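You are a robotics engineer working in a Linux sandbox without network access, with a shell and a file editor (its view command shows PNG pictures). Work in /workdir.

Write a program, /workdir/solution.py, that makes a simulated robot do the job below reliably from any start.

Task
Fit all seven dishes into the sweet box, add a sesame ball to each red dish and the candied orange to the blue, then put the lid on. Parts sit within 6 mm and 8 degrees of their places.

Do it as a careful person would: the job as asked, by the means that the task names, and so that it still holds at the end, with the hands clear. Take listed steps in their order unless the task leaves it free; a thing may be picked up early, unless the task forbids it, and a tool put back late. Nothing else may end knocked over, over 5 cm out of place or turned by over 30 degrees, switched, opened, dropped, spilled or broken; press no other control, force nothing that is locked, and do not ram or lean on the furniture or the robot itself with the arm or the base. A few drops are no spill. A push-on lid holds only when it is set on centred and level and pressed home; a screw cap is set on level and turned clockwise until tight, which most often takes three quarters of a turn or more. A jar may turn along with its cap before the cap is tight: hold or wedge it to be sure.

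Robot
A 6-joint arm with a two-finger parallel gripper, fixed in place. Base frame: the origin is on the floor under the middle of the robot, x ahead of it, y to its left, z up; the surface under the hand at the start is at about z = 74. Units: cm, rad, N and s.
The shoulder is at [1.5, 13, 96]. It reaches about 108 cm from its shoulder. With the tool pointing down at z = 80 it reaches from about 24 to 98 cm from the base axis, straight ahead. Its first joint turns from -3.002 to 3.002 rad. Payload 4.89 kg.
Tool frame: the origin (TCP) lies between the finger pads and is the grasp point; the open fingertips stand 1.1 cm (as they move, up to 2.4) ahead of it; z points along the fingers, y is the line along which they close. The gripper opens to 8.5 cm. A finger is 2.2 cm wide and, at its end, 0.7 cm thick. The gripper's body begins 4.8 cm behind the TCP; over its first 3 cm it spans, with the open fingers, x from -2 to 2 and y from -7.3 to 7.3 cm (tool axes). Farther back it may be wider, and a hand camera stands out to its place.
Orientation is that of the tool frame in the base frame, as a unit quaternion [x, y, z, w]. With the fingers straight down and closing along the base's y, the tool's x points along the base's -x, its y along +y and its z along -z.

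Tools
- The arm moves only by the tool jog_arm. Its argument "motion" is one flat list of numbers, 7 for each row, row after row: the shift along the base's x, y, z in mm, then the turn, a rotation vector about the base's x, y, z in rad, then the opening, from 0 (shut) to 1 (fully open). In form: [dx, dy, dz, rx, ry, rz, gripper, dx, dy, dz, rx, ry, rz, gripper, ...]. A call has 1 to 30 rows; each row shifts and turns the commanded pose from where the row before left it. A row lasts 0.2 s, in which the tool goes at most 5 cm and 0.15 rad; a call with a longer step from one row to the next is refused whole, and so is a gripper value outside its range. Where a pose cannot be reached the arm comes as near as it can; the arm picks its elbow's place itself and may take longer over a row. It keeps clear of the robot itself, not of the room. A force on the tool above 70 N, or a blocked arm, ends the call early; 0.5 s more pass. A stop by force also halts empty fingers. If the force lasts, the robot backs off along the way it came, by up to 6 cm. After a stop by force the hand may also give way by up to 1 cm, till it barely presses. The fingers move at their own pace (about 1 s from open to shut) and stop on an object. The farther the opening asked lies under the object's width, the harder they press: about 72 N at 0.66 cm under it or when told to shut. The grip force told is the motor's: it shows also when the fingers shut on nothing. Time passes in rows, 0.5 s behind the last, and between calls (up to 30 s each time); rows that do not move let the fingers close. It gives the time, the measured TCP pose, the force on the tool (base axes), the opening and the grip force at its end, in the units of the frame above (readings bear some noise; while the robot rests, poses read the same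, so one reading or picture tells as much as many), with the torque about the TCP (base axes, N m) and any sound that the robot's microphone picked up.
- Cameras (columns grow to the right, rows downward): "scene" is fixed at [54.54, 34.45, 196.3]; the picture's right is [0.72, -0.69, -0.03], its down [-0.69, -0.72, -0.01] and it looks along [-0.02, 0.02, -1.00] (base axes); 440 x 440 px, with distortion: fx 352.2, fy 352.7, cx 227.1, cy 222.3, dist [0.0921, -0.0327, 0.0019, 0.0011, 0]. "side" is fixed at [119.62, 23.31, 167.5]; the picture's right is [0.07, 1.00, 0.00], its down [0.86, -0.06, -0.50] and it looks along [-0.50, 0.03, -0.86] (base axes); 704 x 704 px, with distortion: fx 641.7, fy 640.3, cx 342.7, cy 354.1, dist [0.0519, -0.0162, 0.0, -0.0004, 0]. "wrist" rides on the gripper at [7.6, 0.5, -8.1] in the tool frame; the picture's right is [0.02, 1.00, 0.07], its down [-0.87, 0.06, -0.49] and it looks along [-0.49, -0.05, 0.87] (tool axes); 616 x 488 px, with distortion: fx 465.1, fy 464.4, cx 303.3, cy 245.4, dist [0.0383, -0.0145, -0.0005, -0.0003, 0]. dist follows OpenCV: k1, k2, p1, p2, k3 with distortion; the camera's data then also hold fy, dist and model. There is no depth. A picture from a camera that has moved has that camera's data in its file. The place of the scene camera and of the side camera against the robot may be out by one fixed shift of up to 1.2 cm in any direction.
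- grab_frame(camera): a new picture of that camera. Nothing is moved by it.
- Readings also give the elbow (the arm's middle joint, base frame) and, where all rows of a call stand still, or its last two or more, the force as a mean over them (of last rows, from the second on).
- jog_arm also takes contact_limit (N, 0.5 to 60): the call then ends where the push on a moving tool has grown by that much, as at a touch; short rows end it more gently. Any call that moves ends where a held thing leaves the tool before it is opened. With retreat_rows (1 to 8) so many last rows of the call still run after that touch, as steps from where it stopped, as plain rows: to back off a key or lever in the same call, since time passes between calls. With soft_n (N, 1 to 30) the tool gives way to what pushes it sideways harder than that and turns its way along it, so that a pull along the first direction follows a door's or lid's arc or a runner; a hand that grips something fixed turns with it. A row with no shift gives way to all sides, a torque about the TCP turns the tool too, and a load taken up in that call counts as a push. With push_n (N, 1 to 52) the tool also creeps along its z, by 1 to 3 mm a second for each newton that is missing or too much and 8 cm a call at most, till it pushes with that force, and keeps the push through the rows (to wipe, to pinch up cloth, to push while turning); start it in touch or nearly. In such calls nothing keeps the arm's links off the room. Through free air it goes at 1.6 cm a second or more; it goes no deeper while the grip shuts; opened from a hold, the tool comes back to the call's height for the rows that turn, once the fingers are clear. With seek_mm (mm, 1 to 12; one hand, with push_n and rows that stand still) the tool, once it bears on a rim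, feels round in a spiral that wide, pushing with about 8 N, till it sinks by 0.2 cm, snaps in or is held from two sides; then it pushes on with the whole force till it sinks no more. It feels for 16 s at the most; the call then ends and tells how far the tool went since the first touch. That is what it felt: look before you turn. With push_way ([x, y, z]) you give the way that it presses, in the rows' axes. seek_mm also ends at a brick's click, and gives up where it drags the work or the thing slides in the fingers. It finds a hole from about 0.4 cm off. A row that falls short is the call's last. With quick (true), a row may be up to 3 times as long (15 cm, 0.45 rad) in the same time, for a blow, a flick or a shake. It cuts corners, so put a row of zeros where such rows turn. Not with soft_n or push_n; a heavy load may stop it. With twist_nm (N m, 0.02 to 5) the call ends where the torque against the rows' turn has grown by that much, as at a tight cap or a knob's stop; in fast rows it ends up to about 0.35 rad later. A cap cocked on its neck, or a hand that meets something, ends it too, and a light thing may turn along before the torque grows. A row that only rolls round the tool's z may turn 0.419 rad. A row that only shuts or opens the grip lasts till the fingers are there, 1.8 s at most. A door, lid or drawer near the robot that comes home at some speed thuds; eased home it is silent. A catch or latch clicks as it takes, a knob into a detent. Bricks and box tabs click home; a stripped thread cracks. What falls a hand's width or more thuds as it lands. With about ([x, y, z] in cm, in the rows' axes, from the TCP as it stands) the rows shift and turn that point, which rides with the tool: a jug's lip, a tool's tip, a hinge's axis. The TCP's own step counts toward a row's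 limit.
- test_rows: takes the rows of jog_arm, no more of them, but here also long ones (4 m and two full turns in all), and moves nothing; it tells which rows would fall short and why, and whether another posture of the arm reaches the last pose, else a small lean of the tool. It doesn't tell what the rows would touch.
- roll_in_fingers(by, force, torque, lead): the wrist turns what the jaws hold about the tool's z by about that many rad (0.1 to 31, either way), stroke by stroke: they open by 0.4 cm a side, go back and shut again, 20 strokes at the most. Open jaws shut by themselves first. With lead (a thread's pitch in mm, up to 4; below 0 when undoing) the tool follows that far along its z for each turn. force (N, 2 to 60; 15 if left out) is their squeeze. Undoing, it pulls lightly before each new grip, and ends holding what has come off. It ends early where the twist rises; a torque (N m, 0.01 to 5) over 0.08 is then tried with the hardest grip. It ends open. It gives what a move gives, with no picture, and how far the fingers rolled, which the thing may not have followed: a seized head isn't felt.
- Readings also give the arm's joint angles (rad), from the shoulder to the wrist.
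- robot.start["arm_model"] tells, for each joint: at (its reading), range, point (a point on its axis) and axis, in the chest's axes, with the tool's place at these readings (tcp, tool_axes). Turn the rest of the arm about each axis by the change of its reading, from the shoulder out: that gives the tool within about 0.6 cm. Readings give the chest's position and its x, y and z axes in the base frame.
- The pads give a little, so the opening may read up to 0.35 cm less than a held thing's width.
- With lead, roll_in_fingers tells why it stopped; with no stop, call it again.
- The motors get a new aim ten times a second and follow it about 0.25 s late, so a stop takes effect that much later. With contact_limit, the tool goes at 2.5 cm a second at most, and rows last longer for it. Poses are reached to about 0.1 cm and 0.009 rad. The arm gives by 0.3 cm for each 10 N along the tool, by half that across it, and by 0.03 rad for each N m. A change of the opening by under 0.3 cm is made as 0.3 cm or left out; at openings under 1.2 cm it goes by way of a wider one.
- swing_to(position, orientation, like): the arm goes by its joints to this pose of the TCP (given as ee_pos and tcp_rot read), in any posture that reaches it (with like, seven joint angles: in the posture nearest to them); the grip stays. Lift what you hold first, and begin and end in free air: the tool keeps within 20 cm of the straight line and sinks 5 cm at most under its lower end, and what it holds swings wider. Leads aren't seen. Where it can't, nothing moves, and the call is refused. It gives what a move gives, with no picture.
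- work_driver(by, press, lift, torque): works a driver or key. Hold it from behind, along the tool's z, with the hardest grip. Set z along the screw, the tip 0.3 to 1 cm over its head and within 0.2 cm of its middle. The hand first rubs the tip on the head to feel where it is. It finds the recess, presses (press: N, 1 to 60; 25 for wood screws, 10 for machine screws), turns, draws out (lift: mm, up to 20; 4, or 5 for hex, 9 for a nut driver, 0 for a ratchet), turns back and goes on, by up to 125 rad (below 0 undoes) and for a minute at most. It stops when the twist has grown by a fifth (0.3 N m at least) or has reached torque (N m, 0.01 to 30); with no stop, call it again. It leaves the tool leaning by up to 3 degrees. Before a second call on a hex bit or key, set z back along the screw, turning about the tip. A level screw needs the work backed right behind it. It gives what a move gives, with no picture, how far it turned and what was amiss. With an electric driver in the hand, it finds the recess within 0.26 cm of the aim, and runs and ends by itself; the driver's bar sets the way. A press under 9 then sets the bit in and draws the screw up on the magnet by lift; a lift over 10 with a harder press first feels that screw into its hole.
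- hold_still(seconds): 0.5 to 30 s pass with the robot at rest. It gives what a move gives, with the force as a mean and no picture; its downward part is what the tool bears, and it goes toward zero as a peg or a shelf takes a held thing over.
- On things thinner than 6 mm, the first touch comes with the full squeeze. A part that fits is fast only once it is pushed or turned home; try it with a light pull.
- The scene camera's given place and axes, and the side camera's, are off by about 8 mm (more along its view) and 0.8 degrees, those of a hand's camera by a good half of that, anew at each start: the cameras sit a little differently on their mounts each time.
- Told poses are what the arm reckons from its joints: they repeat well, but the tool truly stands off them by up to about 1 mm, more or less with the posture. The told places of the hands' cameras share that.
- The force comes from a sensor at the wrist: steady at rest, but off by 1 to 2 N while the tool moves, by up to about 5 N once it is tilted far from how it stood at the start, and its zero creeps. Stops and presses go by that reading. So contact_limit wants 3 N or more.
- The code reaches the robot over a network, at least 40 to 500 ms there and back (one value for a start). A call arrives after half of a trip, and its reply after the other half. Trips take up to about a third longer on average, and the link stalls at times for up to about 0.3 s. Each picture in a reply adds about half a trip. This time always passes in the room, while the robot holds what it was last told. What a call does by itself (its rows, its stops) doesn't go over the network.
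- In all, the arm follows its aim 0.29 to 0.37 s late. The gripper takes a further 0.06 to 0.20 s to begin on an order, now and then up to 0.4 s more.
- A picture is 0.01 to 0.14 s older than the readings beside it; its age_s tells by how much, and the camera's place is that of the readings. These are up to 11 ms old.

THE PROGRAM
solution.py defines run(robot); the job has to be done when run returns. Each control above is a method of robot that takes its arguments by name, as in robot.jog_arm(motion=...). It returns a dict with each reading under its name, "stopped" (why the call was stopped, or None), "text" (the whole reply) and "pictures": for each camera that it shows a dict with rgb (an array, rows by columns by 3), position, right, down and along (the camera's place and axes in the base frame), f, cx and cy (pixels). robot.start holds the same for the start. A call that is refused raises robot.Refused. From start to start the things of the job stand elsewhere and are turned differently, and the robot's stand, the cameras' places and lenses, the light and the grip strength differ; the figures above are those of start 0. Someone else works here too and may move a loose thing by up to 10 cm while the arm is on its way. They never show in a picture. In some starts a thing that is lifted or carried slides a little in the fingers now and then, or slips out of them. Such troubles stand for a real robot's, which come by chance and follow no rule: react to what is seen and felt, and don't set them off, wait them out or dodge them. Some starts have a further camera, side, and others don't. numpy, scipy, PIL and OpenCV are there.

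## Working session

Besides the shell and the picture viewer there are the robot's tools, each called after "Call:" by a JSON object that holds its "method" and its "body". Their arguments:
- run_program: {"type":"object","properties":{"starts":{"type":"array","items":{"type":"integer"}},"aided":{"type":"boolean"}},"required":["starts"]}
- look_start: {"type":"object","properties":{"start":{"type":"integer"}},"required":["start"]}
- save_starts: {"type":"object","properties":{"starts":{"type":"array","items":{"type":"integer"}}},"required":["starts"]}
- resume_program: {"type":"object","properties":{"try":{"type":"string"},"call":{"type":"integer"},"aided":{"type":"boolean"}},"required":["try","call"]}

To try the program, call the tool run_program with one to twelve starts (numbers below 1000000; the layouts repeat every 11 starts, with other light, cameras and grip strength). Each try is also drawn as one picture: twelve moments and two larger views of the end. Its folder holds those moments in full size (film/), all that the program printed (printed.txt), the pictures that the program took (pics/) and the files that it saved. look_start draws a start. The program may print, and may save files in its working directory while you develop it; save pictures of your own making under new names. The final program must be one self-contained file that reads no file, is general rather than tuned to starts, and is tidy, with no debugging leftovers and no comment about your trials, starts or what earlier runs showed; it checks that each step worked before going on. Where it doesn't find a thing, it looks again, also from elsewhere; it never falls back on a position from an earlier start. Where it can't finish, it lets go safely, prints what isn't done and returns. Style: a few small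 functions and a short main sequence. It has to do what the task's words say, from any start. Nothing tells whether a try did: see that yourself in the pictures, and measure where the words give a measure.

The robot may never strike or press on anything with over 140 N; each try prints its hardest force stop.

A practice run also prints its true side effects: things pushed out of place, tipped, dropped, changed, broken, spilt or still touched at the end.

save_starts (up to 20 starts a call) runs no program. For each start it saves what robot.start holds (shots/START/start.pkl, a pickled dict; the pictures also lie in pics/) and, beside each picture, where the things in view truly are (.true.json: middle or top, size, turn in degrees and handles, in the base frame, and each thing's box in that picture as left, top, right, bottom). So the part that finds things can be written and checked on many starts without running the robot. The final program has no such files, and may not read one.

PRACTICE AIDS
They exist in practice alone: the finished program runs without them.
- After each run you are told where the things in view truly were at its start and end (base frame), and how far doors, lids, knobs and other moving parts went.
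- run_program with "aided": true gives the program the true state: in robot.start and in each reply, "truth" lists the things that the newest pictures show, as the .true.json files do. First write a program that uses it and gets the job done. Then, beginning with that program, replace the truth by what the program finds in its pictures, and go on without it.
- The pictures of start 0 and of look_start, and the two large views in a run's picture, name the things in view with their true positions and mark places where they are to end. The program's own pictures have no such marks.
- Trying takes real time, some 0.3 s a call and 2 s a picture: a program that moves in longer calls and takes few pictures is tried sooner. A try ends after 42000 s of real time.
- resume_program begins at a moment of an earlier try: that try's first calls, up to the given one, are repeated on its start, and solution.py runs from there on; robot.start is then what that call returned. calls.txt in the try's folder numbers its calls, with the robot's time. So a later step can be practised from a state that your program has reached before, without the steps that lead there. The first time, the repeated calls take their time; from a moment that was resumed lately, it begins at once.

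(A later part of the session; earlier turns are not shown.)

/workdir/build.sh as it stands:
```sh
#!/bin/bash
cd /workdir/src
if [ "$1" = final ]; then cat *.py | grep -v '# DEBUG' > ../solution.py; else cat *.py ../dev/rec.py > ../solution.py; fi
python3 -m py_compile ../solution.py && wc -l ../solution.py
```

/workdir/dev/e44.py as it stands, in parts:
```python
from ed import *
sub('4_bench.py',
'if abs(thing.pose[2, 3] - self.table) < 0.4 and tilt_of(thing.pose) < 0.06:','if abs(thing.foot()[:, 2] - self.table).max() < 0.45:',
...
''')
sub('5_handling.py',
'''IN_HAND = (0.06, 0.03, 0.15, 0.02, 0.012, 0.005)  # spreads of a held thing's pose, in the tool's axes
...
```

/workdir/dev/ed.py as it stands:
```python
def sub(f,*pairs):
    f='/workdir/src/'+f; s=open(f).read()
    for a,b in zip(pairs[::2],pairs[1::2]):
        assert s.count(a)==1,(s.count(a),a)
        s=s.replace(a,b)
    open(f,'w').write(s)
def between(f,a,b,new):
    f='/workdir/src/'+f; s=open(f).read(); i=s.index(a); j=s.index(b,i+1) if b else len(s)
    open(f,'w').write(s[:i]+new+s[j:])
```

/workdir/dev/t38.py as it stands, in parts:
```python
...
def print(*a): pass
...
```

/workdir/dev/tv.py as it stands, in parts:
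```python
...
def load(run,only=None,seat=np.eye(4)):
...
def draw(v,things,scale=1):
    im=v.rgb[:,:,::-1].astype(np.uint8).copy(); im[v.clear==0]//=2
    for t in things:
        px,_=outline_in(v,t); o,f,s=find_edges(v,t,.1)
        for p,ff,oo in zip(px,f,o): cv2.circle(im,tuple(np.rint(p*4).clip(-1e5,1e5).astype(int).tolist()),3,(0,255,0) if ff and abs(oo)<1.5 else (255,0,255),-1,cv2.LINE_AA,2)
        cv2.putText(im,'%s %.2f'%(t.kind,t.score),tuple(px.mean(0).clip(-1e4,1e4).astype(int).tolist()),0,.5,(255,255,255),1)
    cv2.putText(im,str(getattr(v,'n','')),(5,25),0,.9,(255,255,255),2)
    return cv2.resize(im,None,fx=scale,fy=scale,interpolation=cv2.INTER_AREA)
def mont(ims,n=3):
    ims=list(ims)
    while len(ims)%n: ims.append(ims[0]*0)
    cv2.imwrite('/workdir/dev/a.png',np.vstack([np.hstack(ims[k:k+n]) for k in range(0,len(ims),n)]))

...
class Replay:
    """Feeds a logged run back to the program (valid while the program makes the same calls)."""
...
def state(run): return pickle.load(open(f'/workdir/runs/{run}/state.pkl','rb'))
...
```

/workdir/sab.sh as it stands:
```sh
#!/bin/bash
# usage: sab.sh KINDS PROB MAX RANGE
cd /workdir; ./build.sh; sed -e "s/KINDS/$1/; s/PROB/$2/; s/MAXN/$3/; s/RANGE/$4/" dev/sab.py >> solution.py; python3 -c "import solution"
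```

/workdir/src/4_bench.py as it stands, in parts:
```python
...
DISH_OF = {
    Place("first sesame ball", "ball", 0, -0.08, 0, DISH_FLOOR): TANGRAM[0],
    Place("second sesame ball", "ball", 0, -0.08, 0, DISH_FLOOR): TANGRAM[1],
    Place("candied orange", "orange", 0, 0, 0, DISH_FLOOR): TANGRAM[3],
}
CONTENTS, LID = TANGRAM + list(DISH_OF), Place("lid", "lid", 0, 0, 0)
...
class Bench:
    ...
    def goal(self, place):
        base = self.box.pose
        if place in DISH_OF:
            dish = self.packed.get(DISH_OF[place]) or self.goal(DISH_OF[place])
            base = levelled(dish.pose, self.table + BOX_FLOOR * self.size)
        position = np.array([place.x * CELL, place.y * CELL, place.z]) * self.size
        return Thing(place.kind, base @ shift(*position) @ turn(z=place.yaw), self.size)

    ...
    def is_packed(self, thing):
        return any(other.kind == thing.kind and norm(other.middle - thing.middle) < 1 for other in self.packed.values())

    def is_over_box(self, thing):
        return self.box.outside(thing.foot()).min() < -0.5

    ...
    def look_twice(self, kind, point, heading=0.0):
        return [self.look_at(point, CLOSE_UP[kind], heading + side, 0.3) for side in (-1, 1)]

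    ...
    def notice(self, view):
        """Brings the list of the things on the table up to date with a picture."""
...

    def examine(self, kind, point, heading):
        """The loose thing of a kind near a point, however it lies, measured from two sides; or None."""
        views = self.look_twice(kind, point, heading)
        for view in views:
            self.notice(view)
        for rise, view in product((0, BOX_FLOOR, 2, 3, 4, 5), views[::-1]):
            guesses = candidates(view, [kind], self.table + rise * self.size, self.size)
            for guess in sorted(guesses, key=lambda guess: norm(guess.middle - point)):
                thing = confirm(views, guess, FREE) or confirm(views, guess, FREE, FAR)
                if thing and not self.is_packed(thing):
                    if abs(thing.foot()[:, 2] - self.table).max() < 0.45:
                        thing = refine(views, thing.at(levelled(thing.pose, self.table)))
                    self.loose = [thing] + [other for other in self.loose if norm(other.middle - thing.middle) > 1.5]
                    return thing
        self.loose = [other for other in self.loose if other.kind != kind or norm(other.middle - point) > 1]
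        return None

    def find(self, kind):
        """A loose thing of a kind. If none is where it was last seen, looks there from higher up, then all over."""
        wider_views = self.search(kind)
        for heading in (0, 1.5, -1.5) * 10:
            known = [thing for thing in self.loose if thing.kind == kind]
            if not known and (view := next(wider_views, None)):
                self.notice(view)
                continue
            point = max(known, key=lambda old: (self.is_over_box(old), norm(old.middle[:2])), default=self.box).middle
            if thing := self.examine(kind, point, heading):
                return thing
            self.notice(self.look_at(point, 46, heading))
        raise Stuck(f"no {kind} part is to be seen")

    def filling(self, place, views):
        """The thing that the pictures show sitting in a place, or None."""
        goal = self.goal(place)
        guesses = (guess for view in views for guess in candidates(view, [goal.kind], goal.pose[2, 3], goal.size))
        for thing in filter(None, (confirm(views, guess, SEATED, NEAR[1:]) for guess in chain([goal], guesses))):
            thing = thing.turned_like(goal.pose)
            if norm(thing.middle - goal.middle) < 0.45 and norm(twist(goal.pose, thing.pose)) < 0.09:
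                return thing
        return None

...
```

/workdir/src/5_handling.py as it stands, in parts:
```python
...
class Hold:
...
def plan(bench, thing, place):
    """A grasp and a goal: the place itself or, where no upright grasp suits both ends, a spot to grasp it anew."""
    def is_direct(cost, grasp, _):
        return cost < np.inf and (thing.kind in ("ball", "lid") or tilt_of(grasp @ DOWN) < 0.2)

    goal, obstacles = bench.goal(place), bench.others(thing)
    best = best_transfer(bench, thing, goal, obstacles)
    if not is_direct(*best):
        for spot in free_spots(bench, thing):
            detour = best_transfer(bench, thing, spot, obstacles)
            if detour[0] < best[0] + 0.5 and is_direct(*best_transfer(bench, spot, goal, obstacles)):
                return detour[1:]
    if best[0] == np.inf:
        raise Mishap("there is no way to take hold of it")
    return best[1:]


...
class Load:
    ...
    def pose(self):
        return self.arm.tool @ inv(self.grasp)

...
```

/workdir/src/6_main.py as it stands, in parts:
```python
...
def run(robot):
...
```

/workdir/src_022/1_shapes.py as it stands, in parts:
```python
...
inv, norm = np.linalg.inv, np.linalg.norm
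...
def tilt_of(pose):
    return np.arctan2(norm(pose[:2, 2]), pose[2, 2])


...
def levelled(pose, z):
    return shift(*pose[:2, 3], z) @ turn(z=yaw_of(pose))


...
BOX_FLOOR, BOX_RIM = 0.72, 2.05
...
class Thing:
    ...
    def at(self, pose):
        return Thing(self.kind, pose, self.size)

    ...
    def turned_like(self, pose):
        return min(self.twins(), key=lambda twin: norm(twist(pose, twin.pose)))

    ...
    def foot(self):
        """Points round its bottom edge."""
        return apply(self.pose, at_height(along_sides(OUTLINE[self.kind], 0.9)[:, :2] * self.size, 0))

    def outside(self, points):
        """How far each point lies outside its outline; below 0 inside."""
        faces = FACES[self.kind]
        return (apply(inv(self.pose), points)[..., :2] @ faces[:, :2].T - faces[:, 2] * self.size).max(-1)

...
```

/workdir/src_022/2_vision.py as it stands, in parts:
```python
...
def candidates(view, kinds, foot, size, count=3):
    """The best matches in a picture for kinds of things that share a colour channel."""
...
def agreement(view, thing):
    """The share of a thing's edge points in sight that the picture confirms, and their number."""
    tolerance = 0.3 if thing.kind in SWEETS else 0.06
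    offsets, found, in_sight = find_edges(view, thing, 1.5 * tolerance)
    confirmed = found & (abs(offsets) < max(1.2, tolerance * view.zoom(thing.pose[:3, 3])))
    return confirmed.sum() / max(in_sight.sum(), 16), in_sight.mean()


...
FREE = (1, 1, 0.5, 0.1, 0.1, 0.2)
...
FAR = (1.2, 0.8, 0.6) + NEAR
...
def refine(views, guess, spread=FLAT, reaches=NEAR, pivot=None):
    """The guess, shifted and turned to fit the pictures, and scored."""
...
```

View /workdir/dev/a.png

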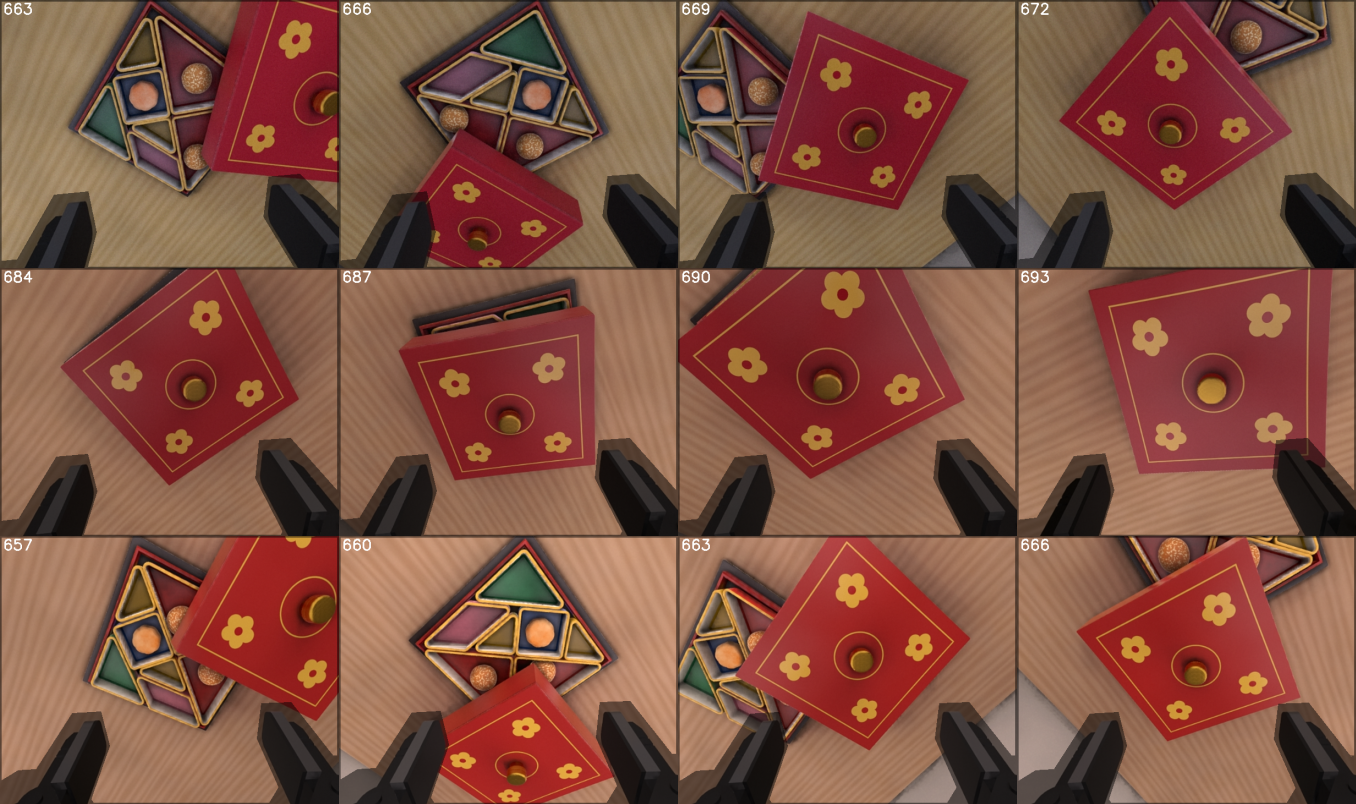

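```bash
cd /workdir/dev && cat > t47.py <<'E'
exec(open('tv.py').read())
def _d(*a): pass
_c=confirm; out=[]
def confirm(views,guess,*a):
    x=_c(views,guess,*a)
    if guess.kind=='lid' and len(rp.log)>int(sys.argv[2]):
        t=refine(views,guess,*a); print(len(rp.log)-1,sys._getframe(1).f_code.co_name,bool(x),'%.2f'%guess.score,guess.pose[:3,3].round(1),t.pose[:3,3].round(2),'%.2f'%tilt_of(t.pose),np.ravel([agreement(v,t) for v in views]).round(2))
        out.append(1)
        if len(out)>13: raise Done
    return x
rp=Replay(sys.argv[1])
try: run(rp)
except Done: pass
E
(python3 t47.py 023_start100 690 > /tmp/a.txt & python3 t47.py 023_start107 684 > /tmp/b.txt; wait; python3 t47.py 023_start104 684 > /tmp/c.txt); for f in a b c; do tail -14 /tmp/$f.txt; echo; done
```

```text
blue dish: it is no longer where it was
medium dish: it is not in the fingers
first sesame ball: it is not in the fingers
lid: it is not in the fingers
704 examine True 0.40 [50.8 33.5 74.8] [50.81 33.31 75.53] 0.00 [1.   0.76 1.   0.42]
UNPACKED ['second red dish', 'outer small dish', 'first sesame ball', 'inner small dish', 'candied orange', 'second sesame ball', 'first red dish', 'blue dish', 'medium dish', 'slanted dish']
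Stopped, as no large part is to be seen. Not done: first red dish, second red dish, inner small dish, blue dish, slanted dish, outer small dish, medium dish, first sesame ball, second sesame ball, candied orange, lid.

slanted dish: it is no longer where it was
medium dish: it is not in the fingers
first sesame ball: the arm was stopped on its way
lid: it is not in the fingers
UNPACKED ['second red dish', 'slanted dish', 'medium dish', 'first sesame ball', 'inner small dish', 'outer small dish', 'second sesame ball', 'blue dish', 'first red dish', 'candied orange']
Stopped, as no large part is to be seen. Not done: first red dish, second red dish, inner small dish, blue dish, slanted dish, outer small dish, medium dish, first sesame ball, second sesame ball, candied orange, lid.

outer small dish: it is no longer where it was
medium dish: it is not in the fingers
first sesame ball: it is not in the fingers
lid: it is not in the fingers
UNPACKED ['first red dish', 'candied orange', 'outer small dish', 'second sesame ball', 'second red dish', 'blue dish', 'medium dish', 'inner small dish', 'first sesame ball', 'slanted dish']
Stopped, as no large part is to be seen. Not done: first red dish, second red dish, inner small dish, blue dish, slanted dish, outer small dish, medium dish, first sesame ball, second sesame ball, candied orange, lid.
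```

```bash
cd /workdir/dev && cat > e45.py <<'E'
from ed import *
sub('4_bench.py',
'self.box.outside(thing.foot()).min() < -0.5','self.box.outside([thing.middle, *thing.foot()]).min() < -0.5',
'''            thing = thing.turned_like(goal.pose)
''','''            if place in DISH_OF and self.goal(DISH_OF[place]).outside(thing.middle) < -1.5:
                return thing
            thing = thing.turned_like(goal.pose)
''')
between('4_bench.py','    def examine(','    def find(self','''    def examine(self, kind, point, heading):
        """The loose thing of a kind near a point, also if it lies on others, measured from two sides; or None."""
        views = self.look_twice(kind, point, heading)
        self.loose = [old for old in self.loose if old.kind != kind or norm(old.middle - point) > 1]
        for view in views:
            self.notice(view)
        for within, rise, view in product((6, np.inf), (0, BOX_FLOOR, 2, 3, 4, 5), views[::-1]):
            guesses = candidates(view, [kind], self.table + rise * self.size, self.size)
            for guess in (guess for guess in guesses if norm((guess.middle - point)[:2]) < within):
                thing = confirm(views, guess, FREE) or confirm(views, guess, FREE, FAR)
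                if thing and not self.is_packed(thing):
                    if abs(thing.foot()[:, 2] - self.table).max() < 0.45:
                        thing = refine(views, thing.at(levelled(thing.pose, self.table)))
                    self.loose = [thing] + [old for old in self.loose if norm(old.middle - thing.middle) > 1.5]
                    return thing
        self.loose = [old for old in self.loose if old.kind != kind or norm(old.middle - point) > 1]
        return None

''')
s=open('../src/4_bench.py').read()
s=s.replace("self.loose = [old for old in self.loose if old.kind != kind or norm(old.middle - point) > 1]","self.forget(kind, point)")
s=s.replace("""                    self.loose = [thing] + [old for old in self.loose if norm(old.middle - thing.middle) > 1.5]
""","""                    self.loose = [thing] + [old for old in self.loose if norm(old.middle - thing.middle) > 1.5]
""")
s=s.replace("    def examine(","""    def forget(self, kind, point):
        self.loose = [old for old in self.loose if old.kind != kind or norm(old.middle - point) > 1]

    def examine(""")
open('../src/4_bench.py','w').write(s)
sub('5_handling.py',
'''    """A grasp and a goal: the place itself or, where no upright grasp suits both ends, a spot to grasp it anew."""
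''','''    """A grasp and a goal: the place itself or, where no upright grasp suits both ends, a spot to grasp it anew.

    A lid that lies askew on the box is also set aside first, so that the contents can be checked.
    """
''',
'    if not is_direct(*best):','    if not is_direct(*best) or (place is LID and bench.is_over_box(thing)):')
E
python3 e45.py; cd ..; ./sab.sh '("slanted","orange","lid")' 1.0 3 '(0.3,0.7)'
```

```text
1185 ../solution.py
```

Call:
{"method": "run_program", "body": {"starts": [100,104,107,227,109], "aided": true}}

```text
start 100: the program ran to its end; ended at 1340 s after 711 calls; force stops 0; side effects: none; picture: runs/024_start100/film.png
truly, at the start (base frame, cm): large dish middle [79.5, 36.1, 76.4], turned 163.0 degrees; large dish middle [93.6, 9.3, 76.4], turned -152.0 degrees; medium dish middle [38.2, 13.7, 76.4], turned -45.0 degrees; small dish middle [60.9, 15.8, 76.4], turned 157.0 degrees; small dish middle [23.4, 32.6, 76.4], turned 132.0 degrees; square dish middle [68.8, 7.0, 76.4], turned -80.0 degrees; slanted dish middle [57.2, -2.5, 76.4], turned -63.0 degrees; sesame ball middle [17.0, 72.4, 76.6], turned -77.0 degrees; sesame ball middle [36.6, 42.9, 76.6], turned 48.0 degrees; candied orange middle [26.1, 63.2, 75.8], turned -166.0 degrees; box lid middle [47.5, 69.2, 78.4], turned -111.0 degrees; sweet box middle [50.9, 33.3, 75.9], turned -55.0 degrees
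truly, at the end (base frame, cm): large dish middle [54.8, 36.1, 77.1], turned 125.0 degrees; large dish middle [48.1, 37.2, 77.1], turned -145.0 degrees; medium dish middle [49.2, 23.8, 77.1], turned 170.0 degrees; small dish middle [52.2, 31.3, 77.1], turned 35.0 degrees; small dish middle [42.4, 32.9, 77.1], turned -55.0 degrees; square dish middle [47.2, 30.6, 77.1], turned -100.0 degrees; slanted dish middle [56.8, 29.0, 77.1], turned 35.0 degrees; sesame ball middle [47.5, 38.1, 77.7], turned 169.0 degrees; sesame ball middle [56.5, 35.9, 77.7], turned 27.0 degrees; candied orange middle [47.3, 30.6, 76.9], turned 174.0 degrees; box lid middle [50.8, 33.3, 79.1], turned -145.0 degrees; sweet box middle [50.9, 33.3, 75.9], turned -55.0 degrees
#121 second red dish: it is no longer where it was
#243 DROP slanted 0.65 [59.02, 15.84, 87.44] outside box 8.1
#248 slanted dish: it is not in the fingers
#497 DROP orange 0.34 [37.67, 51.44, 86.38] outside box 11.4
#562 candied orange: it is not in the fingers
#634 DROP lid 0.38 [51.9, 51.46, 91.04] outside box 3.2
#639 lid: it is not in the fingers
#705 The box is packed and closed.

start 104: the program ran to its end; ended at 610 s after 357 calls; force stops 0; side effects: none; picture: runs/024_start104/film.png
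truly, at the start (base frame, cm): large dish middle [62.4, 61.0, 76.1], turned 125.0 degrees; large dish middle [88.6, 36.1, 76.1], turned 69.0 degrees; medium dish middle [60.3, 23.1, 76.1], turned 122.0 degrees; small dish middle [4.1, 79.1, 76.1], turned 37.0 degrees; small dish middle [11.5, 44.1, 76.1], turned 16.0 degrees; square dish middle [74.5, 14.8, 76.1], turned 79.0 degrees; slanted dish middle [66.4, 31.4, 76.1], turned 167.0 degrees; sesame ball middle [23.6, 36.2, 76.3], turned -48.0 degrees; sesame ball middle [49.9, 25.2, 76.3], turned -18.0 degrees; candied orange middle [8.3, 50.4, 75.5], turned -29.0 degrees; box lid middle [27.6, 76.0, 78.1], turned 128.0 degrees; sweet box middle [39.3, 51.2, 75.6], turned -53.0 degrees
truly, at the end (base frame, cm): 
#222 DROP slanted 0.69 [51.67, 42.12, 87.25] outside box 3.7
#227 slanted dish: it is not in the fingers
#355 Stopped, as no slanted part is to be seen. Not done: slanted dish, outer small dish, medium dish, first sesame ball, second sesame ball, candied orange, lid.

start 107: the program ran to its end; ended at 1118 s after 686 calls; force stops 0; side effects: none; picture: runs/024_start107/film.png
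truly, at the start (base frame, cm): large dish middle [89.1, 50.0, 76.2], turned -14.0 degrees; large dish middle [92.8, 3.6, 76.2], turned -177.0 degrees; medium dish middle [68.6, -0.3, 76.2], turned -169.0 degrees; small dish middle [67.3, 14.0, 76.2], turned -142.0 degrees; small dish middle [37.4, 35.7, 76.2], turned 5.0 degrees; square dish middle [46.7, 42.1, 76.2], turned 8.0 degrees; slanted dish middle [80.8, 19.4, 76.2], turned -83.0 degrees; sesame ball middle [51.3, 24.4, 76.4], turned 144.0 degrees; sesame ball middle [29.2, 62.0, 76.4], turned -7.0 degrees; candied orange middle [26.2, 50.5, 75.5], turned 48.0 degrees; box lid middle [65.0, 67.8, 78.3], turned -56.0 degrees; sweet box middle [66.7, 33.6, 75.7], turned -54.0 degrees
truly, at the end (base frame, cm): large dish middle [63.6, 37.8, 77.0], turned -144.0 degrees; large dish middle [70.9, 36.7, 77.0], turned 126.0 degrees; medium dish middle [65.0, 23.3, 77.0], turned 171.0 degrees; small dish middle [68.2, 31.4, 77.0], turned 36.0 degrees; small dish middle [57.5, 33.1, 77.0], turned -55.0 degrees; square dish middle [62.7, 30.6, 77.0], turned -9.0 degrees; slanted dish middle [73.2, 28.9, 77.0], turned 36.0 degrees; sesame ball middle [71.9, 37.3, 77.6], turned 134.0 degrees; sesame ball middle [62.5, 38.2, 77.6], turned -106.0 degrees; candied orange middle [62.8, 30.6, 76.7], turned 40.0 degrees; box lid middle [66.7, 33.6, 79.1], turned -54.0 degrees; sweet box middle [66.7, 33.6, 75.7], turned -54.0 degrees
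#222 DROP slanted 0.55 [76.86, 22.79, 87.84] outside box 2.8
#227 slanted dish: it is not in the fingers
#244 slanted dish: it is no longer where it was
#483 DROP orange 0.41 [42.57, 45.71, 86.69] outside box 12.0
#533 candied orange: it is not in the fingers
#609 DROP lid 0.39 [67.88, 51.94, 91.95] outside box 2.3
#614 lid: it is not in the fingers
#680 The box is packed and closed.

start 227: the program ran to its end; ended at 1413 s after 811 calls; force stops 0; side effects: none; picture: runs/024_start227/film.png
truly, at the start (base frame, cm): large dish middle [108.0, 13.7, 75.6], turned 170.0 degrees; large dish middle [109.3, -15.9, 75.6], turned 134.0 degrees; medium dish middle [91.0, -5.2, 75.6], turned -79.0 degrees; small dish middle [82.7, -14.7, 75.6], turned -39.0 degrees; small dish middle [59.2, 31.7, 75.6], turned -11.0 degrees; square dish middle [69.5, 65.9, 75.6], turned -121.0 degrees; slanted dish middle [67.4, -7.5, 75.6], turned 116.0 degrees; sesame ball middle [59.9, 13.9, 75.8], turned -175.0 degrees; sesame ball middle [56.0, 63.6, 75.8], turned -146.0 degrees; candied orange middle [46.4, 32.3, 74.9], turned 118.0 degrees; box lid middle [80.4, 44.1, 77.7], turned -168.0 degrees; sweet box middle [77.7, 14.9, 75.1], turned -69.0 degrees
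truly, at the end (base frame, cm): large dish middle [82.4, 16.7, 76.4], turned 111.0 degrees; large dish middle [75.9, 19.8, 76.4], turned -159.0 degrees; medium dish middle [73.3, 5.4, 76.4], turned 156.0 degrees; small dish middle [78.6, 12.4, 76.4], turned 21.0 degrees; small dish middle [68.7, 16.9, 76.4], turned -70.0 degrees; square dish middle [73.0, 13.2, 76.4], turned -114.0 degrees; slanted dish middle [82.5, 8.7, 76.4], turned -160.0 degrees; sesame ball middle [83.4, 17.0, 77.0], turned 162.0 degrees; sesame ball middle [75.5, 20.7, 77.0], turned 100.0 degrees; candied orange middle [73.2, 13.2, 76.1], turned 157.0 degrees; box lid middle [77.6, 14.9, 78.5], turned -159.0 degrees; sweet box middle [77.7, 14.9, 75.1], turned -69.0 degrees
#279 DROP slanted 0.65 [65.3, -8.41, 85.75] outside box 8.0
#284 slanted dish: it is not in the fingers
#339    ['heard: thud', 'stopped in row 12: the held thing left the tool; the commanded pose is'] [61.49, 26.14, 87.19] 0.0
#343 outer small dish: it is not in the fingers
#573 DROP orange 0.59 [63.13, 23.0, 86.05] outside box 0.9
#638 candied orange: it is not in the fingers
#710 DROP lid 0.38 [80.75, 32.19, 91.17] outside box 3.2
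#715 lid: it is not in the fingers
#763    ['stopped in row 10: the held thing left the tool; the commanded pose is'] [68.26, 44.23, 91.08] 0.0
#767 lid: it is not in the fingers
#805 The box is packed and closed.

start 109: the program ran to its end; ended at 1423 s after 768 calls; force stops 0; side effects: none; picture: runs/024_start109/film.png
truly, at the start (base frame, cm): large dish middle [78.5, 65.0, 76.1], turned -52.0 degrees; large dish middle [94.3, 45.8, 76.1], turned -123.0 degrees; medium dish middle [41.3, 37.0, 76.1], turned -23.0 degrees; small dish middle [67.9, 19.4, 76.1], turned -110.0 degrees; small dish middle [24.8, 66.2, 76.1], turned 105.0 degrees; square dish middle [89.4, 23.4, 76.1], turned -17.0 degrees; slanted dish middle [81.2, 37.6, 76.1], turned -29.0 degrees; sesame ball middle [12.6, 73.0, 76.3], turned -10.0 degrees; sesame ball middle [21.7, 89.5, 76.3], turned 6.0 degrees; candied orange middle [33.1, 51.7, 75.4], turned -168.0 degrees; box lid middle [41.5, 80.4, 78.3], turned 55.0 degrees; sweet box middle [55.9, 51.1, 75.6], turned -46.0 degrees
truly, at the end (base frame, cm): large dish middle [59.8, 54.8, 76.9], turned 133.0 degrees; large dish middle [52.2, 55.0, 76.9], turned -136.0 degrees; medium dish middle [55.5, 40.4, 76.9], turned 178.0 degrees; small dish middle [46.4, 49.3, 76.9], turned -46.0 degrees; small dish middle [57.8, 49.1, 76.9], turned 43.0 degrees; square dish middle [52.1, 47.5, 76.9], turned -2.0 degrees; slanted dish middle [63.2, 47.2, 76.9], turned 43.0 degrees; sesame ball middle [60.7, 55.6, 77.5], turned -24.0 degrees; sesame ball middle [51.5, 55.8, 77.5], turned -99.0 degrees; candied orange middle [52.2, 47.6, 76.7], turned 133.0 degrees; box lid middle [55.8, 51.1, 79.2], turned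 43.0 degrees; sweet box middle [55.9, 51.2, 75.6], turned -46.0 degrees
#207 inner small dish: it is no longer where it was
#294 DROP slanted 0.34 [74.73, 39.52, 88.13] outside box 9.1
#299 slanted dish: it is not in the fingers
#554 DROP orange 0.55 [43.66, 50.1, 86.86] outside box -2.7
#619 candied orange: it is not in the fingers
#691 DROP lid 0.51 [51.24, 64.91, 92.22] outside box 0.9
#696 lid: it is not in the fingers
#762 The box is packed and closed.
```

```bash
cd /workdir/dev && cat > t48.py <<'E'
exec(open('tv.py').read())
run=sys.argv[1]; a,b=int(sys.argv[2]),int(sys.argv[3])
st=state(run); log,views=load(run,only=range(a,b),seat=st['seat'])
print([(x['centre'],x['tilt']) for x in views[-1].truth if sys.argv[4] in x['name']])
mont([draw(v,[],.6) for v in views[:3]],3)
E
python3 t48.py 024_start104 231 240 slanted
```

```text
[]
```

View /workdir/dev/a.png

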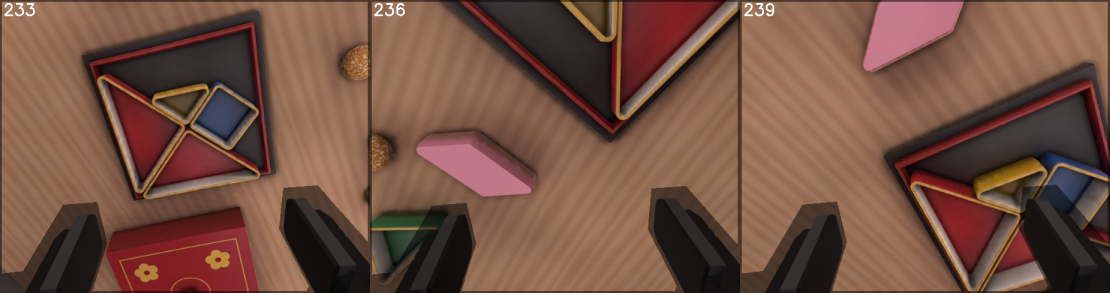

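```bash
cd /workdir && ./build.sh && grep -c "_SAB" solution.py; awk 'length>120 && !/DEBUG/{print FILENAME":"FNR": "length}' src/*.py
```

```text
1185 ../solution.py
0
```

Call:
{"method": "run_program", "body": {"starts": [330,331,332,333,334,335,336,337,338,339,340], "aided": false}}

```text
start 330: the program ran to its end; ended at 958 s after 531 calls; force stops 0; side effects: none; picture: runs/025_start330/film.png
truly, at the start (base frame, cm): large dish middle [82.4, 6.4, 75.5], turned 65.0 degrees; large dish middle [96.3, 30.1, 75.5], turned -105.0 degrees; medium dish middle [51.4, 26.3, 75.5], turned -122.0 degrees; small dish middle [75.5, 15.8, 75.5], turned -162.0 degrees; small dish middle [11.6, 74.5, 75.5], turned -75.0 degrees; square dish middle [31.8, 46.5, 75.5], turned 100.0 degrees; slanted dish middle [73.9, 27.4, 75.5], turned 60.0 degrees; sesame ball middle [40.9, 37.5, 75.7], turned -16.0 degrees; sesame ball middle [86.6, 48.4, 75.7], turned 43.0 degrees; candied orange middle [30.1, 58.3, 74.9], turned -113.0 degrees; box lid middle [43.0, 74.1, 77.5], turned -38.0 degrees; sweet box middle [67.5, 44.6, 75.1], turned -78.0 degrees
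truly, at the end (base frame, cm): large dish middle [72.2, 45.5, 76.3], turned 102.0 degrees; large dish middle [66.5, 49.4, 76.3], turned -168.0 degrees; medium dish middle [62.2, 36.4, 76.3], turned 147.0 degrees; small dish middle [68.0, 42.2, 76.3], turned 12.0 degrees; small dish middle [59.5, 47.6, 76.3], turned -78.0 degrees; square dish middle [63.0, 43.7, 76.3], turned 147.0 degrees; slanted dish middle [71.2, 38.3, 76.3], turned 12.0 degrees; sesame ball middle [73.2, 45.7, 76.8], turned -62.0 degrees; sesame ball middle [66.3, 50.4, 76.8], turned 87.0 degrees; candied orange middle [63.0, 43.7, 76.0], turned -146.0 degrees; box lid middle [67.5, 44.6, 78.3], turned -78.0 degrees; sweet box middle [67.5, 44.6, 75.1], turned -78.0 degrees
#290 medium dish: it is no longer where it was
#531 The box is packed and closed.

start 331: the program ran to its end; ended at 862 s after 539 calls; force stops 0; side effects: none; picture: runs/025_start331/film.png
truly, at the start (base frame, cm): large dish middle [79.5, 36.1, 76.4], turned 163.0 degrees; large dish middle [93.6, 9.3, 76.4], turned -152.0 degrees; medium dish middle [38.2, 13.7, 76.4], turned -45.0 degrees; small dish middle [60.9, 15.8, 76.4], turned 157.0 degrees; small dish middle [23.4, 32.6, 76.4], turned 132.0 degrees; square dish middle [68.8, 7.0, 76.4], turned -80.0 degrees; slanted dish middle [57.2, -2.5, 76.4], turned -63.0 degrees; sesame ball middle [17.0, 72.4, 76.6], turned -77.0 degrees; sesame ball middle [36.6, 42.9, 76.6], turned 48.0 degrees; candied orange middle [26.1, 63.2, 75.8], turned -166.0 degrees; box lid middle [47.5, 69.2, 78.4], turned -111.0 degrees
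truly, at the end (base frame, cm): large dish middle [54.8, 36.0, 77.1], turned 125.0 degrees; large dish middle [48.1, 37.2, 77.1], turned -145.0 degrees; medium dish middle [49.2, 23.8, 77.1], turned 170.0 degrees; small dish middle [52.3, 31.2, 77.1], turned 35.0 degrees; small dish middle [42.4, 32.8, 77.1], turned -55.0 degrees; square dish middle [47.3, 30.6, 77.1], turned -100.0 degrees; slanted dish middle [56.8, 29.0, 77.1], turned 35.0 degrees; sesame ball middle [47.6, 37.9, 77.7], turned 168.0 degrees; sesame ball middle [55.7, 36.6, 77.7], turned 36.0 degrees; candied orange middle [47.4, 30.7, 76.9], turned 170.0 degrees; box lid middle [50.9, 33.3, 79.1], turned -145.0 degrees; sweet box middle [50.9, 33.3, 75.9], turned -55.0 degrees
#539 The box is packed and closed.

start 332: the program ran to its end; ended at 962 s after 533 calls; force stops 0; side effects: none; picture: runs/025_start332/film.png
truly, at the start (base frame, cm): large dish middle [84.4, 43.3, 75.9], turned 53.0 degrees; large dish middle [90.4, 11.1, 75.9], turned -146.0 degrees; medium dish middle [71.2, 21.4, 75.9], turned 105.0 degrees; small dish middle [26.0, 75.5, 75.9], turned -44.0 degrees; small dish middle [25.1, 49.9, 75.9], turned -26.0 degrees; square dish middle [43.3, 31.0, 75.9], turned -51.0 degrees; slanted dish middle [60.4, 20.1, 75.9], turned -18.0 degrees; sesame ball middle [66.6, 2.6, 76.1], turned -90.0 degrees; sesame ball middle [32.8, 60.5, 76.1], turned 106.0 degrees; candied orange middle [11.5, 62.6, 75.2], turned 133.0 degrees; box lid middle [52.6, 82.6, 78.0], turned 123.0 degrees; sweet box middle [61.4, 46.6, 75.4], turned -8.0 degrees
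truly, at the end (base frame, cm): large dish middle [56.3, 47.4, 76.7], turned -98.0 degrees; large dish middle [62.2, 51.8, 76.7], turned 172.0 degrees; medium dish middle [67.6, 38.3, 76.7], turned -143.0 degrees; small dish middle [64.1, 46.2, 76.7], turned 82.0 degrees; small dish middle [55.5, 39.8, 76.7], turned -8.0 degrees; square dish middle [60.8, 41.8, 76.7], turned -53.0 degrees; slanted dish middle [69.2, 48.0, 76.7], turned 82.0 degrees; sesame ball middle [62.3, 52.9, 77.3], turned 24.0 degrees; sesame ball middle [55.3, 47.7, 77.3], turned 40.0 degrees; candied orange middle [60.8, 41.8, 76.4], turned 44.0 degrees; box lid middle [61.4, 46.7, 78.8], turned 82.0 degrees; sweet box middle [61.4, 46.6, 75.4], turned -8.0 degrees
#189    ['stopped in row 11: the held thing left the tool; the commanded pose is'] [49.89, 31.16, 87.54] 0.0
#193 blue dish: it is not in the fingers
#533 The box is packed and closed.

start 333: the program ran to its end; ended at 1071 s after 592 calls; force stops 0; side effects: none; picture: runs/025_start333/film.png
truly, at the start (base frame, cm): large dish middle [86.9, -8.3, 75.0], turned 102.0 degrees; large dish middle [106.1, 7.0, 75.0], turned 175.0 degrees; medium dish middle [102.3, 32.0, 75.0], turned 123.0 degrees; small dish middle [49.2, 47.8, 75.0], turned -98.0 degrees; small dish middle [41.0, 59.3, 75.0], turned 4.0 degrees; square dish middle [80.7, 13.8, 75.0], turned -46.0 degrees; slanted dish middle [90.3, 26.6, 75.0], turned -65.0 degrees; sesame ball middle [61.9, 4.2, 75.2], turned -103.0 degrees; sesame ball middle [53.1, 23.3, 75.2], turned 136.0 degrees; candied orange middle [37.5, 69.8, 74.4], turned 54.0 degrees; box lid middle [59.6, 68.1, 77.0], turned 175.0 degrees
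truly, at the end (base frame, cm): large dish middle [67.1, 44.9, 75.8], turned -157.0 degrees; large dish middle [73.4, 42.2, 75.8], turned 113.0 degrees; medium dish middle [65.1, 31.3, 75.8], turned 157.0 degrees; small dish middle [60.3, 42.1, 75.8], turned -67.0 degrees; small dish middle [69.9, 38.1, 75.8], turned 23.0 degrees; square dish middle [64.6, 38.7, 75.8], turned -22.0 degrees; slanted dish middle [73.8, 34.8, 75.8], turned 23.0 degrees; sesame ball middle [66.8, 45.7, 76.3], turned 41.0 degrees; sesame ball middle [74.4, 42.6, 76.3], turned 114.0 degrees; candied orange middle [64.7, 38.7, 75.5], turned 17.0 degrees; box lid middle [68.9, 40.3, 77.8], turned 113.0 degrees; sweet box middle [68.9, 40.4, 74.6], turned -67.0 degrees
#346    ['stopped in row 8: the held thing left the tool; the commanded pose is '] [86.58, 7.35, 86.19] 0.0
#350 medium dish: it is not in the fingers
#592 The box is packed and closed.

start 334: the program ran to its end; ended at 950 s after 528 calls; force stops 0; side effects: none; picture: runs/025_start334/film.png
truly, at the start (base frame, cm): large dish middle [72.3, 29.4, 75.0], turned 71.0 degrees; large dish middle [70.2, 59.6, 75.0], turned -151.0 degrees; medium dish middle [42.5, 77.3, 75.0], turned -76.0 degrees; small dish middle [29.0, 31.6, 75.0], turned 83.0 degrees; small dish middle [51.9, 74.4, 75.0], turned -102.0 degrees; square dish middle [54.0, 29.4, 75.0], turned 155.0 degrees; slanted dish middle [58.8, 48.3, 75.0], turned -158.0 degrees; sesame ball middle [12.6, 53.6, 75.2], turned 1.0 degrees; sesame ball middle [-0.8, 47.8, 75.2], turned 48.0 degrees; candied orange middle [-12.5, 84.9, 74.3], turned 10.0 degrees; box lid middle [9.2, 82.9, 77.2], turned 107.0 degrees; sweet box middle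 [33.4, 55.3, 74.5], turned -18.0 degrees
truly, at the end (base frame, cm): large dish middle [35.1, 60.4, 75.8], turned 162.0 degrees; large dish middle [28.3, 56.9, 75.8], turned -108.0 degrees; medium dish middle [38.5, 45.6, 75.8], turned -153.0 degrees; small dish middle [26.1, 49.2, 75.8], turned -18.0 degrees; small dish middle [36.0, 54.4, 75.8], turned 73.0 degrees; square dish middle [31.9, 50.4, 75.8], turned -153.0 degrees; slanted dish middle [41.6, 55.4, 75.8], turned -107.0 degrees; sesame ball middle [27.3, 57.2, 76.4], turned -73.0 degrees; sesame ball middle [35.5, 61.5, 76.4], turned 64.0 degrees; candied orange middle [31.9, 50.4, 75.6], turned 26.0 degrees; box lid middle [33.4, 55.3, 78.0], turned 72.0 degrees; sweet box middle [33.4, 55.3, 74.5], turned -18.0 degrees
#253 outer small dish: it is no longer where it was
#528 The box is packed and closed.

start 335: the program ran to its end; ended at 915 s after 549 calls; force stops 0; side effects: none; picture: runs/025_start335/film.png
truly, at the start (base frame, cm): large dish middle [62.4, 61.0, 76.1], turned 125.0 degrees; large dish middle [88.6, 36.1, 76.1], turned 69.0 degrees; medium dish middle [60.3, 23.1, 76.1], turned 122.0 degrees; small dish middle [4.1, 79.1, 76.1], turned 37.0 degrees; small dish middle [11.5, 44.1, 76.1], turned 16.0 degrees; square dish middle [74.5, 14.8, 76.1], turned 79.0 degrees; slanted dish middle [66.4, 31.4, 76.1], turned 167.0 degrees; sesame ball middle [23.6, 36.2, 76.3], turned -48.0 degrees; sesame ball middle [49.9, 25.2, 76.3], turned -18.0 degrees; candied orange middle [8.3, 50.4, 75.5], turned -29.0 degrees; box lid middle [27.6, 76.0, 78.1], turned 128.0 degrees; sweet box middle [39.3, 51.2, 75.6], turned -53.0 degrees
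truly, at the end (base frame, cm): large dish middle [43.3, 54.1, 76.8], turned 127.0 degrees; large dish middle [36.5, 55.2, 76.8], turned -143.0 degrees; medium dish middle [38.0, 41.6, 76.8], turned 172.0 degrees; small dish middle [40.8, 49.3, 76.8], turned 36.0 degrees; small dish middle [30.7, 50.7, 76.8], turned -54.0 degrees; square dish middle [35.6, 48.5, 76.8], turned 172.0 degrees; slanted dish middle [45.4, 46.9, 76.8], turned -143.0 degrees; sesame ball middle [44.1, 54.7, 77.4], turned -70.0 degrees; sesame ball middle [35.8, 56.1, 77.4], turned 64.0 degrees; candied orange middle [35.6, 48.6, 76.6], turned -73.0 degrees; box lid middle [39.3, 51.3, 78.8], turned 126.0 degrees; sweet box middle [39.3, 51.2, 75.6], turned -53.0 degrees
#549 The box is packed and closed.

start 336: the program ran to its end; ended at 1016 s after 529 calls; force stops 0; side effects: none; picture: runs/025_start336/film.png
truly, at the start (base frame, cm): large dish middle [96.8, 18.4, 75.0], turned 17.0 degrees; large dish middle [93.9, 38.6, 75.0], turned 55.0 degrees; medium dish middle [79.1, 50.0, 75.0], turned 152.0 degrees; small dish middle [35.3, 50.6, 75.0], turned -51.0 degrees; small dish middle [22.6, 66.1, 75.0], turned -42.0 degrees; square dish middle [76.2, 6.1, 75.0], turned -53.0 degrees; slanted dish middle [80.3, 30.8, 75.0], turned -82.0 degrees; sesame ball middle [45.5, 25.2, 75.2], turned -102.0 degrees; sesame ball middle [13.5, 77.3, 75.2], turned -23.0 degrees; candied orange middle [27.0, 50.6, 74.4], turned -132.0 degrees; box lid middle [52.8, 76.9, 77.1], turned -108.0 degrees; sweet box middle [60.4, 45.4, 74.5], turned 4.0 degrees
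truly, at the end (base frame, cm): large dish middle [60.1, 50.4, 75.8], turned -175.0 degrees; large dish middle [65.5, 45.6, 75.8], turned 94.0 degrees; medium dish middle [53.7, 37.5, 75.8], turned 139.0 degrees; small dish middle [52.4, 49.8, 75.8], turned -85.0 degrees; small dish middle [60.5, 42.7, 75.8], turned 5.0 degrees; square dish middle [55.5, 45.0, 75.8], turned -41.0 degrees; slanted dish middle [63.4, 38.1, 75.8], turned -176.0 degrees; sesame ball middle [66.6, 45.7, 76.4], turned -156.0 degrees; sesame ball middle [60.0, 51.6, 76.4], turned 15.0 degrees; candied orange middle [55.6, 45.0, 75.6], turned -172.0 degrees; box lid middle [60.5, 45.3, 77.9], turned -86.0 degrees; sweet box middle [60.4, 45.4, 74.5], turned 4.0 degrees
#529 The box is packed and closed.

start 337: the program ran to its end; ended at 1156 s after 598 calls; force stops 0; side effects: none; picture: runs/025_start337/film.png
truly, at the start (base frame, cm): large dish middle [108.0, 13.7, 75.6], turned 170.0 degrees; large dish middle [109.3, -15.9, 75.6], turned 134.0 degrees; medium dish middle [91.0, -5.2, 75.6], turned -79.0 degrees; small dish middle [82.7, -14.7, 75.6], turned -39.0 degrees; small dish middle [59.2, 31.7, 75.6], turned -11.0 degrees; square dish middle [69.5, 65.9, 75.6], turned -121.0 degrees; slanted dish middle [67.4, -7.5, 75.6], turned 116.0 degrees; sesame ball middle [59.9, 13.9, 75.8], turned -175.0 degrees; sesame ball middle [56.0, 63.6, 75.8], turned -146.0 degrees; candied orange middle [46.4, 32.3, 74.9], turned 118.0 degrees; box lid middle [80.4, 44.1, 77.7], turned -168.0 degrees; sweet box middle [77.7, 14.9, 75.1], turned -69.0 degrees
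truly, at the end (base frame, cm): large dish middle [82.4, 16.7, 76.4], turned 110.0 degrees; large dish middle [75.8, 19.8, 76.4], turned -159.0 degrees; medium dish middle [73.3, 5.6, 76.4], turned 156.0 degrees; small dish middle [78.5, 12.4, 76.4], turned 20.0 degrees; small dish middle [68.7, 17.0, 76.4], turned -70.0 degrees; square dish middle [73.1, 13.1, 76.4], turned -114.0 degrees; slanted dish middle [82.5, 8.8, 76.4], turned -160.0 degrees; sesame ball middle [83.4, 17.1, 77.0], turned -123.0 degrees; sesame ball middle [75.5, 20.8, 77.0], turned 99.0 degrees; candied orange middle [73.2, 13.2, 76.1], turned 116.0 degrees; box lid middle [77.6, 15.0, 78.5], turned -159.0 degrees; sweet box middle [77.7, 14.9, 75.1], turned -69.0 degrees
#348    ['stopped in row 24: the held thing left the tool; the commanded pose is'] [81.24, 0.17, 87.14] 0.0
#352 medium dish: it is not in the fingers
#598 The box is packed and closed.

start 338: the program ran to its end; ended at 914 s after 529 calls; force stops 0; side effects: none; picture: runs/025_start338/film.png
truly, at the start (base frame, cm): large dish middle [89.1, 50.0, 76.2], turned -14.0 degrees; large dish middle [92.8, 3.6, 76.2], turned -177.0 degrees; medium dish middle [68.6, -0.3, 76.2], turned -169.0 degrees; small dish middle [67.3, 14.0, 76.2], turned -142.0 degrees; small dish middle [37.4, 35.7, 76.2], turned 5.0 degrees; square dish middle [46.7, 42.1, 76.2], turned 8.0 degrees; slanted dish middle [80.8, 19.4, 76.2], turned -83.0 degrees; sesame ball middle [51.3, 24.4, 76.4], turned 144.0 degrees; sesame ball middle [29.2, 62.0, 76.4], turned -7.0 degrees; candied orange middle [26.2, 50.5, 75.5], turned 48.0 degrees; box lid middle [65.0, 67.8, 78.3], turned -56.0 degrees
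truly, at the end (base frame, cm): large dish middle [63.5, 37.8, 77.0], turned -144.0 degrees; large dish middle [71.0, 36.6, 77.0], turned 126.0 degrees; medium dish middle [65.0, 23.2, 77.0], turned 171.0 degrees; small dish middle [68.3, 31.3, 77.0], turned 36.0 degrees; small dish middle [57.5, 33.0, 77.0], turned -54.0 degrees; square dish middle [62.8, 30.5, 77.0], turned -9.0 degrees; slanted dish middle [73.2, 28.9, 77.0], turned 36.0 degrees; sesame ball middle [71.8, 37.2, 77.6], turned 122.0 degrees; sesame ball middle [62.9, 38.6, 77.6], turned -105.0 degrees; candied orange middle [62.8, 30.6, 76.7], turned 26.0 degrees; box lid middle [66.7, 33.6, 79.1], turned -54.0 degrees; sweet box middle [66.7, 33.6, 75.7], turned -54.0 degrees
#189    ['stopped in row 7: the held thing left the tool; the commanded pose is '] [47.41, 38.95, 86.5] 0.0
#193 blue dish: it is not in the fingers
#529 The box is packed and closed.

start 339: the program ran to its end; ended at 961 s after 534 calls; force stops 0; side effects: none; picture: runs/025_start339/film.png
truly, at the start (base frame, cm): large dish middle [77.2, 34.2, 74.6], turned 130.0 degrees; large dish middle [89.7, 25.0, 74.6], turned -47.0 degrees; medium dish middle [83.4, 12.4, 74.6], turned 148.0 degrees; small dish middle [26.4, 44.4, 74.6], turned -92.0 degrees; small dish middle [70.5, 17.3, 74.6], turned -50.0 degrees; square dish middle [54.1, 15.2, 74.6], turned -171.0 degrees; slanted dish middle [80.2, 50.2, 74.6], turned -160.0 degrees; sesame ball middle [30.4, 34.3, 74.7], turned -27.0 degrees; sesame ball middle [34.9, 47.0, 74.7], turned 5.0 degrees; candied orange middle [19.0, 48.0, 73.9], turned -179.0 degrees; box lid middle [37.8, 75.9, 76.6], turned 147.0 degrees; sweet box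 middle [54.5, 37.2, 74.1], turned -77.0 degrees
truly, at the end (base frame, cm): large dish middle [59.3, 38.2, 75.3], turned 103.0 degrees; large dish middle [53.4, 42.1, 75.3], turned -167.0 degrees; medium dish middle [49.3, 28.8, 75.3], turned 148.0 degrees; small dish middle [46.2, 40.2, 75.3], turned -77.0 degrees; small dish middle [55.0, 34.7, 75.3], turned 14.0 degrees; square dish middle [49.9, 36.2, 75.3], turned -122.0 degrees; slanted dish middle [58.5, 30.7, 75.3], turned -167.0 degrees; sesame ball middle [60.5, 38.5, 75.9], turned -59.0 degrees; sesame ball middle [53.2, 43.1, 75.9], turned 63.0 degrees; candied orange middle [49.9, 36.2, 75.1], turned 127.0 degrees; box lid middle [54.5, 37.3, 77.4], turned 103.0 degrees; sweet box middle [54.5, 37.2, 74.1], turned -77.0 degrees
#85    ['stopped in row 8: the held thing left the tool; the commanded pose is '] [92.65, 24.24, 85.97] 0.0
#89 first red dish: it is not in the fingers
#534 The box is packed and closed.

start 340: the program ran to its end; ended at 1089 s after 557 calls; force stops 0; side effects: none; picture: runs/025_start340/film.png
truly, at the start (base frame, cm): large dish middle [78.5, 65.0, 76.1], turned -52.0 degrees; large dish middle [94.3, 45.8, 76.1], turned -123.0 degrees; medium dish middle [41.3, 37.0, 76.1], turned -23.0 degrees; small dish middle [67.9, 19.4, 76.1], turned -110.0 degrees; small dish middle [24.8, 66.2, 76.1], turned 105.0 degrees; square dish middle [89.4, 23.4, 76.1], turned -17.0 degrees; slanted dish middle [81.2, 37.6, 76.1], turned -29.0 degrees; sesame ball middle [12.6, 73.0, 76.3], turned -10.0 degrees; sesame ball middle [21.7, 89.5, 76.3], turned 6.0 degrees; candied orange middle [33.1, 51.7, 75.4], turned -168.0 degrees; box lid middle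 [41.5, 80.4, 78.3], turned 55.0 degrees; sweet box middle [55.9, 51.1, 75.6], turned -46.0 degrees
truly, at the end (base frame, cm): large dish middle [59.8, 54.9, 76.9], turned 134.0 degrees; large dish middle [52.1, 55.0, 76.9], turned -136.0 degrees; medium dish middle [55.6, 40.2, 76.9], turned 179.0 degrees; small dish middle [46.5, 49.4, 76.9], turned -46.0 degrees; small dish middle [57.8, 49.2, 76.9], turned 43.0 degrees; square dish middle [52.2, 47.6, 76.9], turned -2.0 degrees; slanted dish middle [63.2, 47.3, 76.9], turned 44.0 degrees; sesame ball middle [60.8, 55.8, 77.5], turned -25.0 degrees; sesame ball middle [51.4, 55.9, 77.5], turned -97.0 degrees; candied orange middle [52.2, 47.6, 76.7], turned 179.0 degrees; box lid middle [55.8, 51.1, 79.2], turned 44.0 degrees; sweet box middle [55.9, 51.2, 75.6], turned -46.0 degrees
#557 The box is packed and closed.
```

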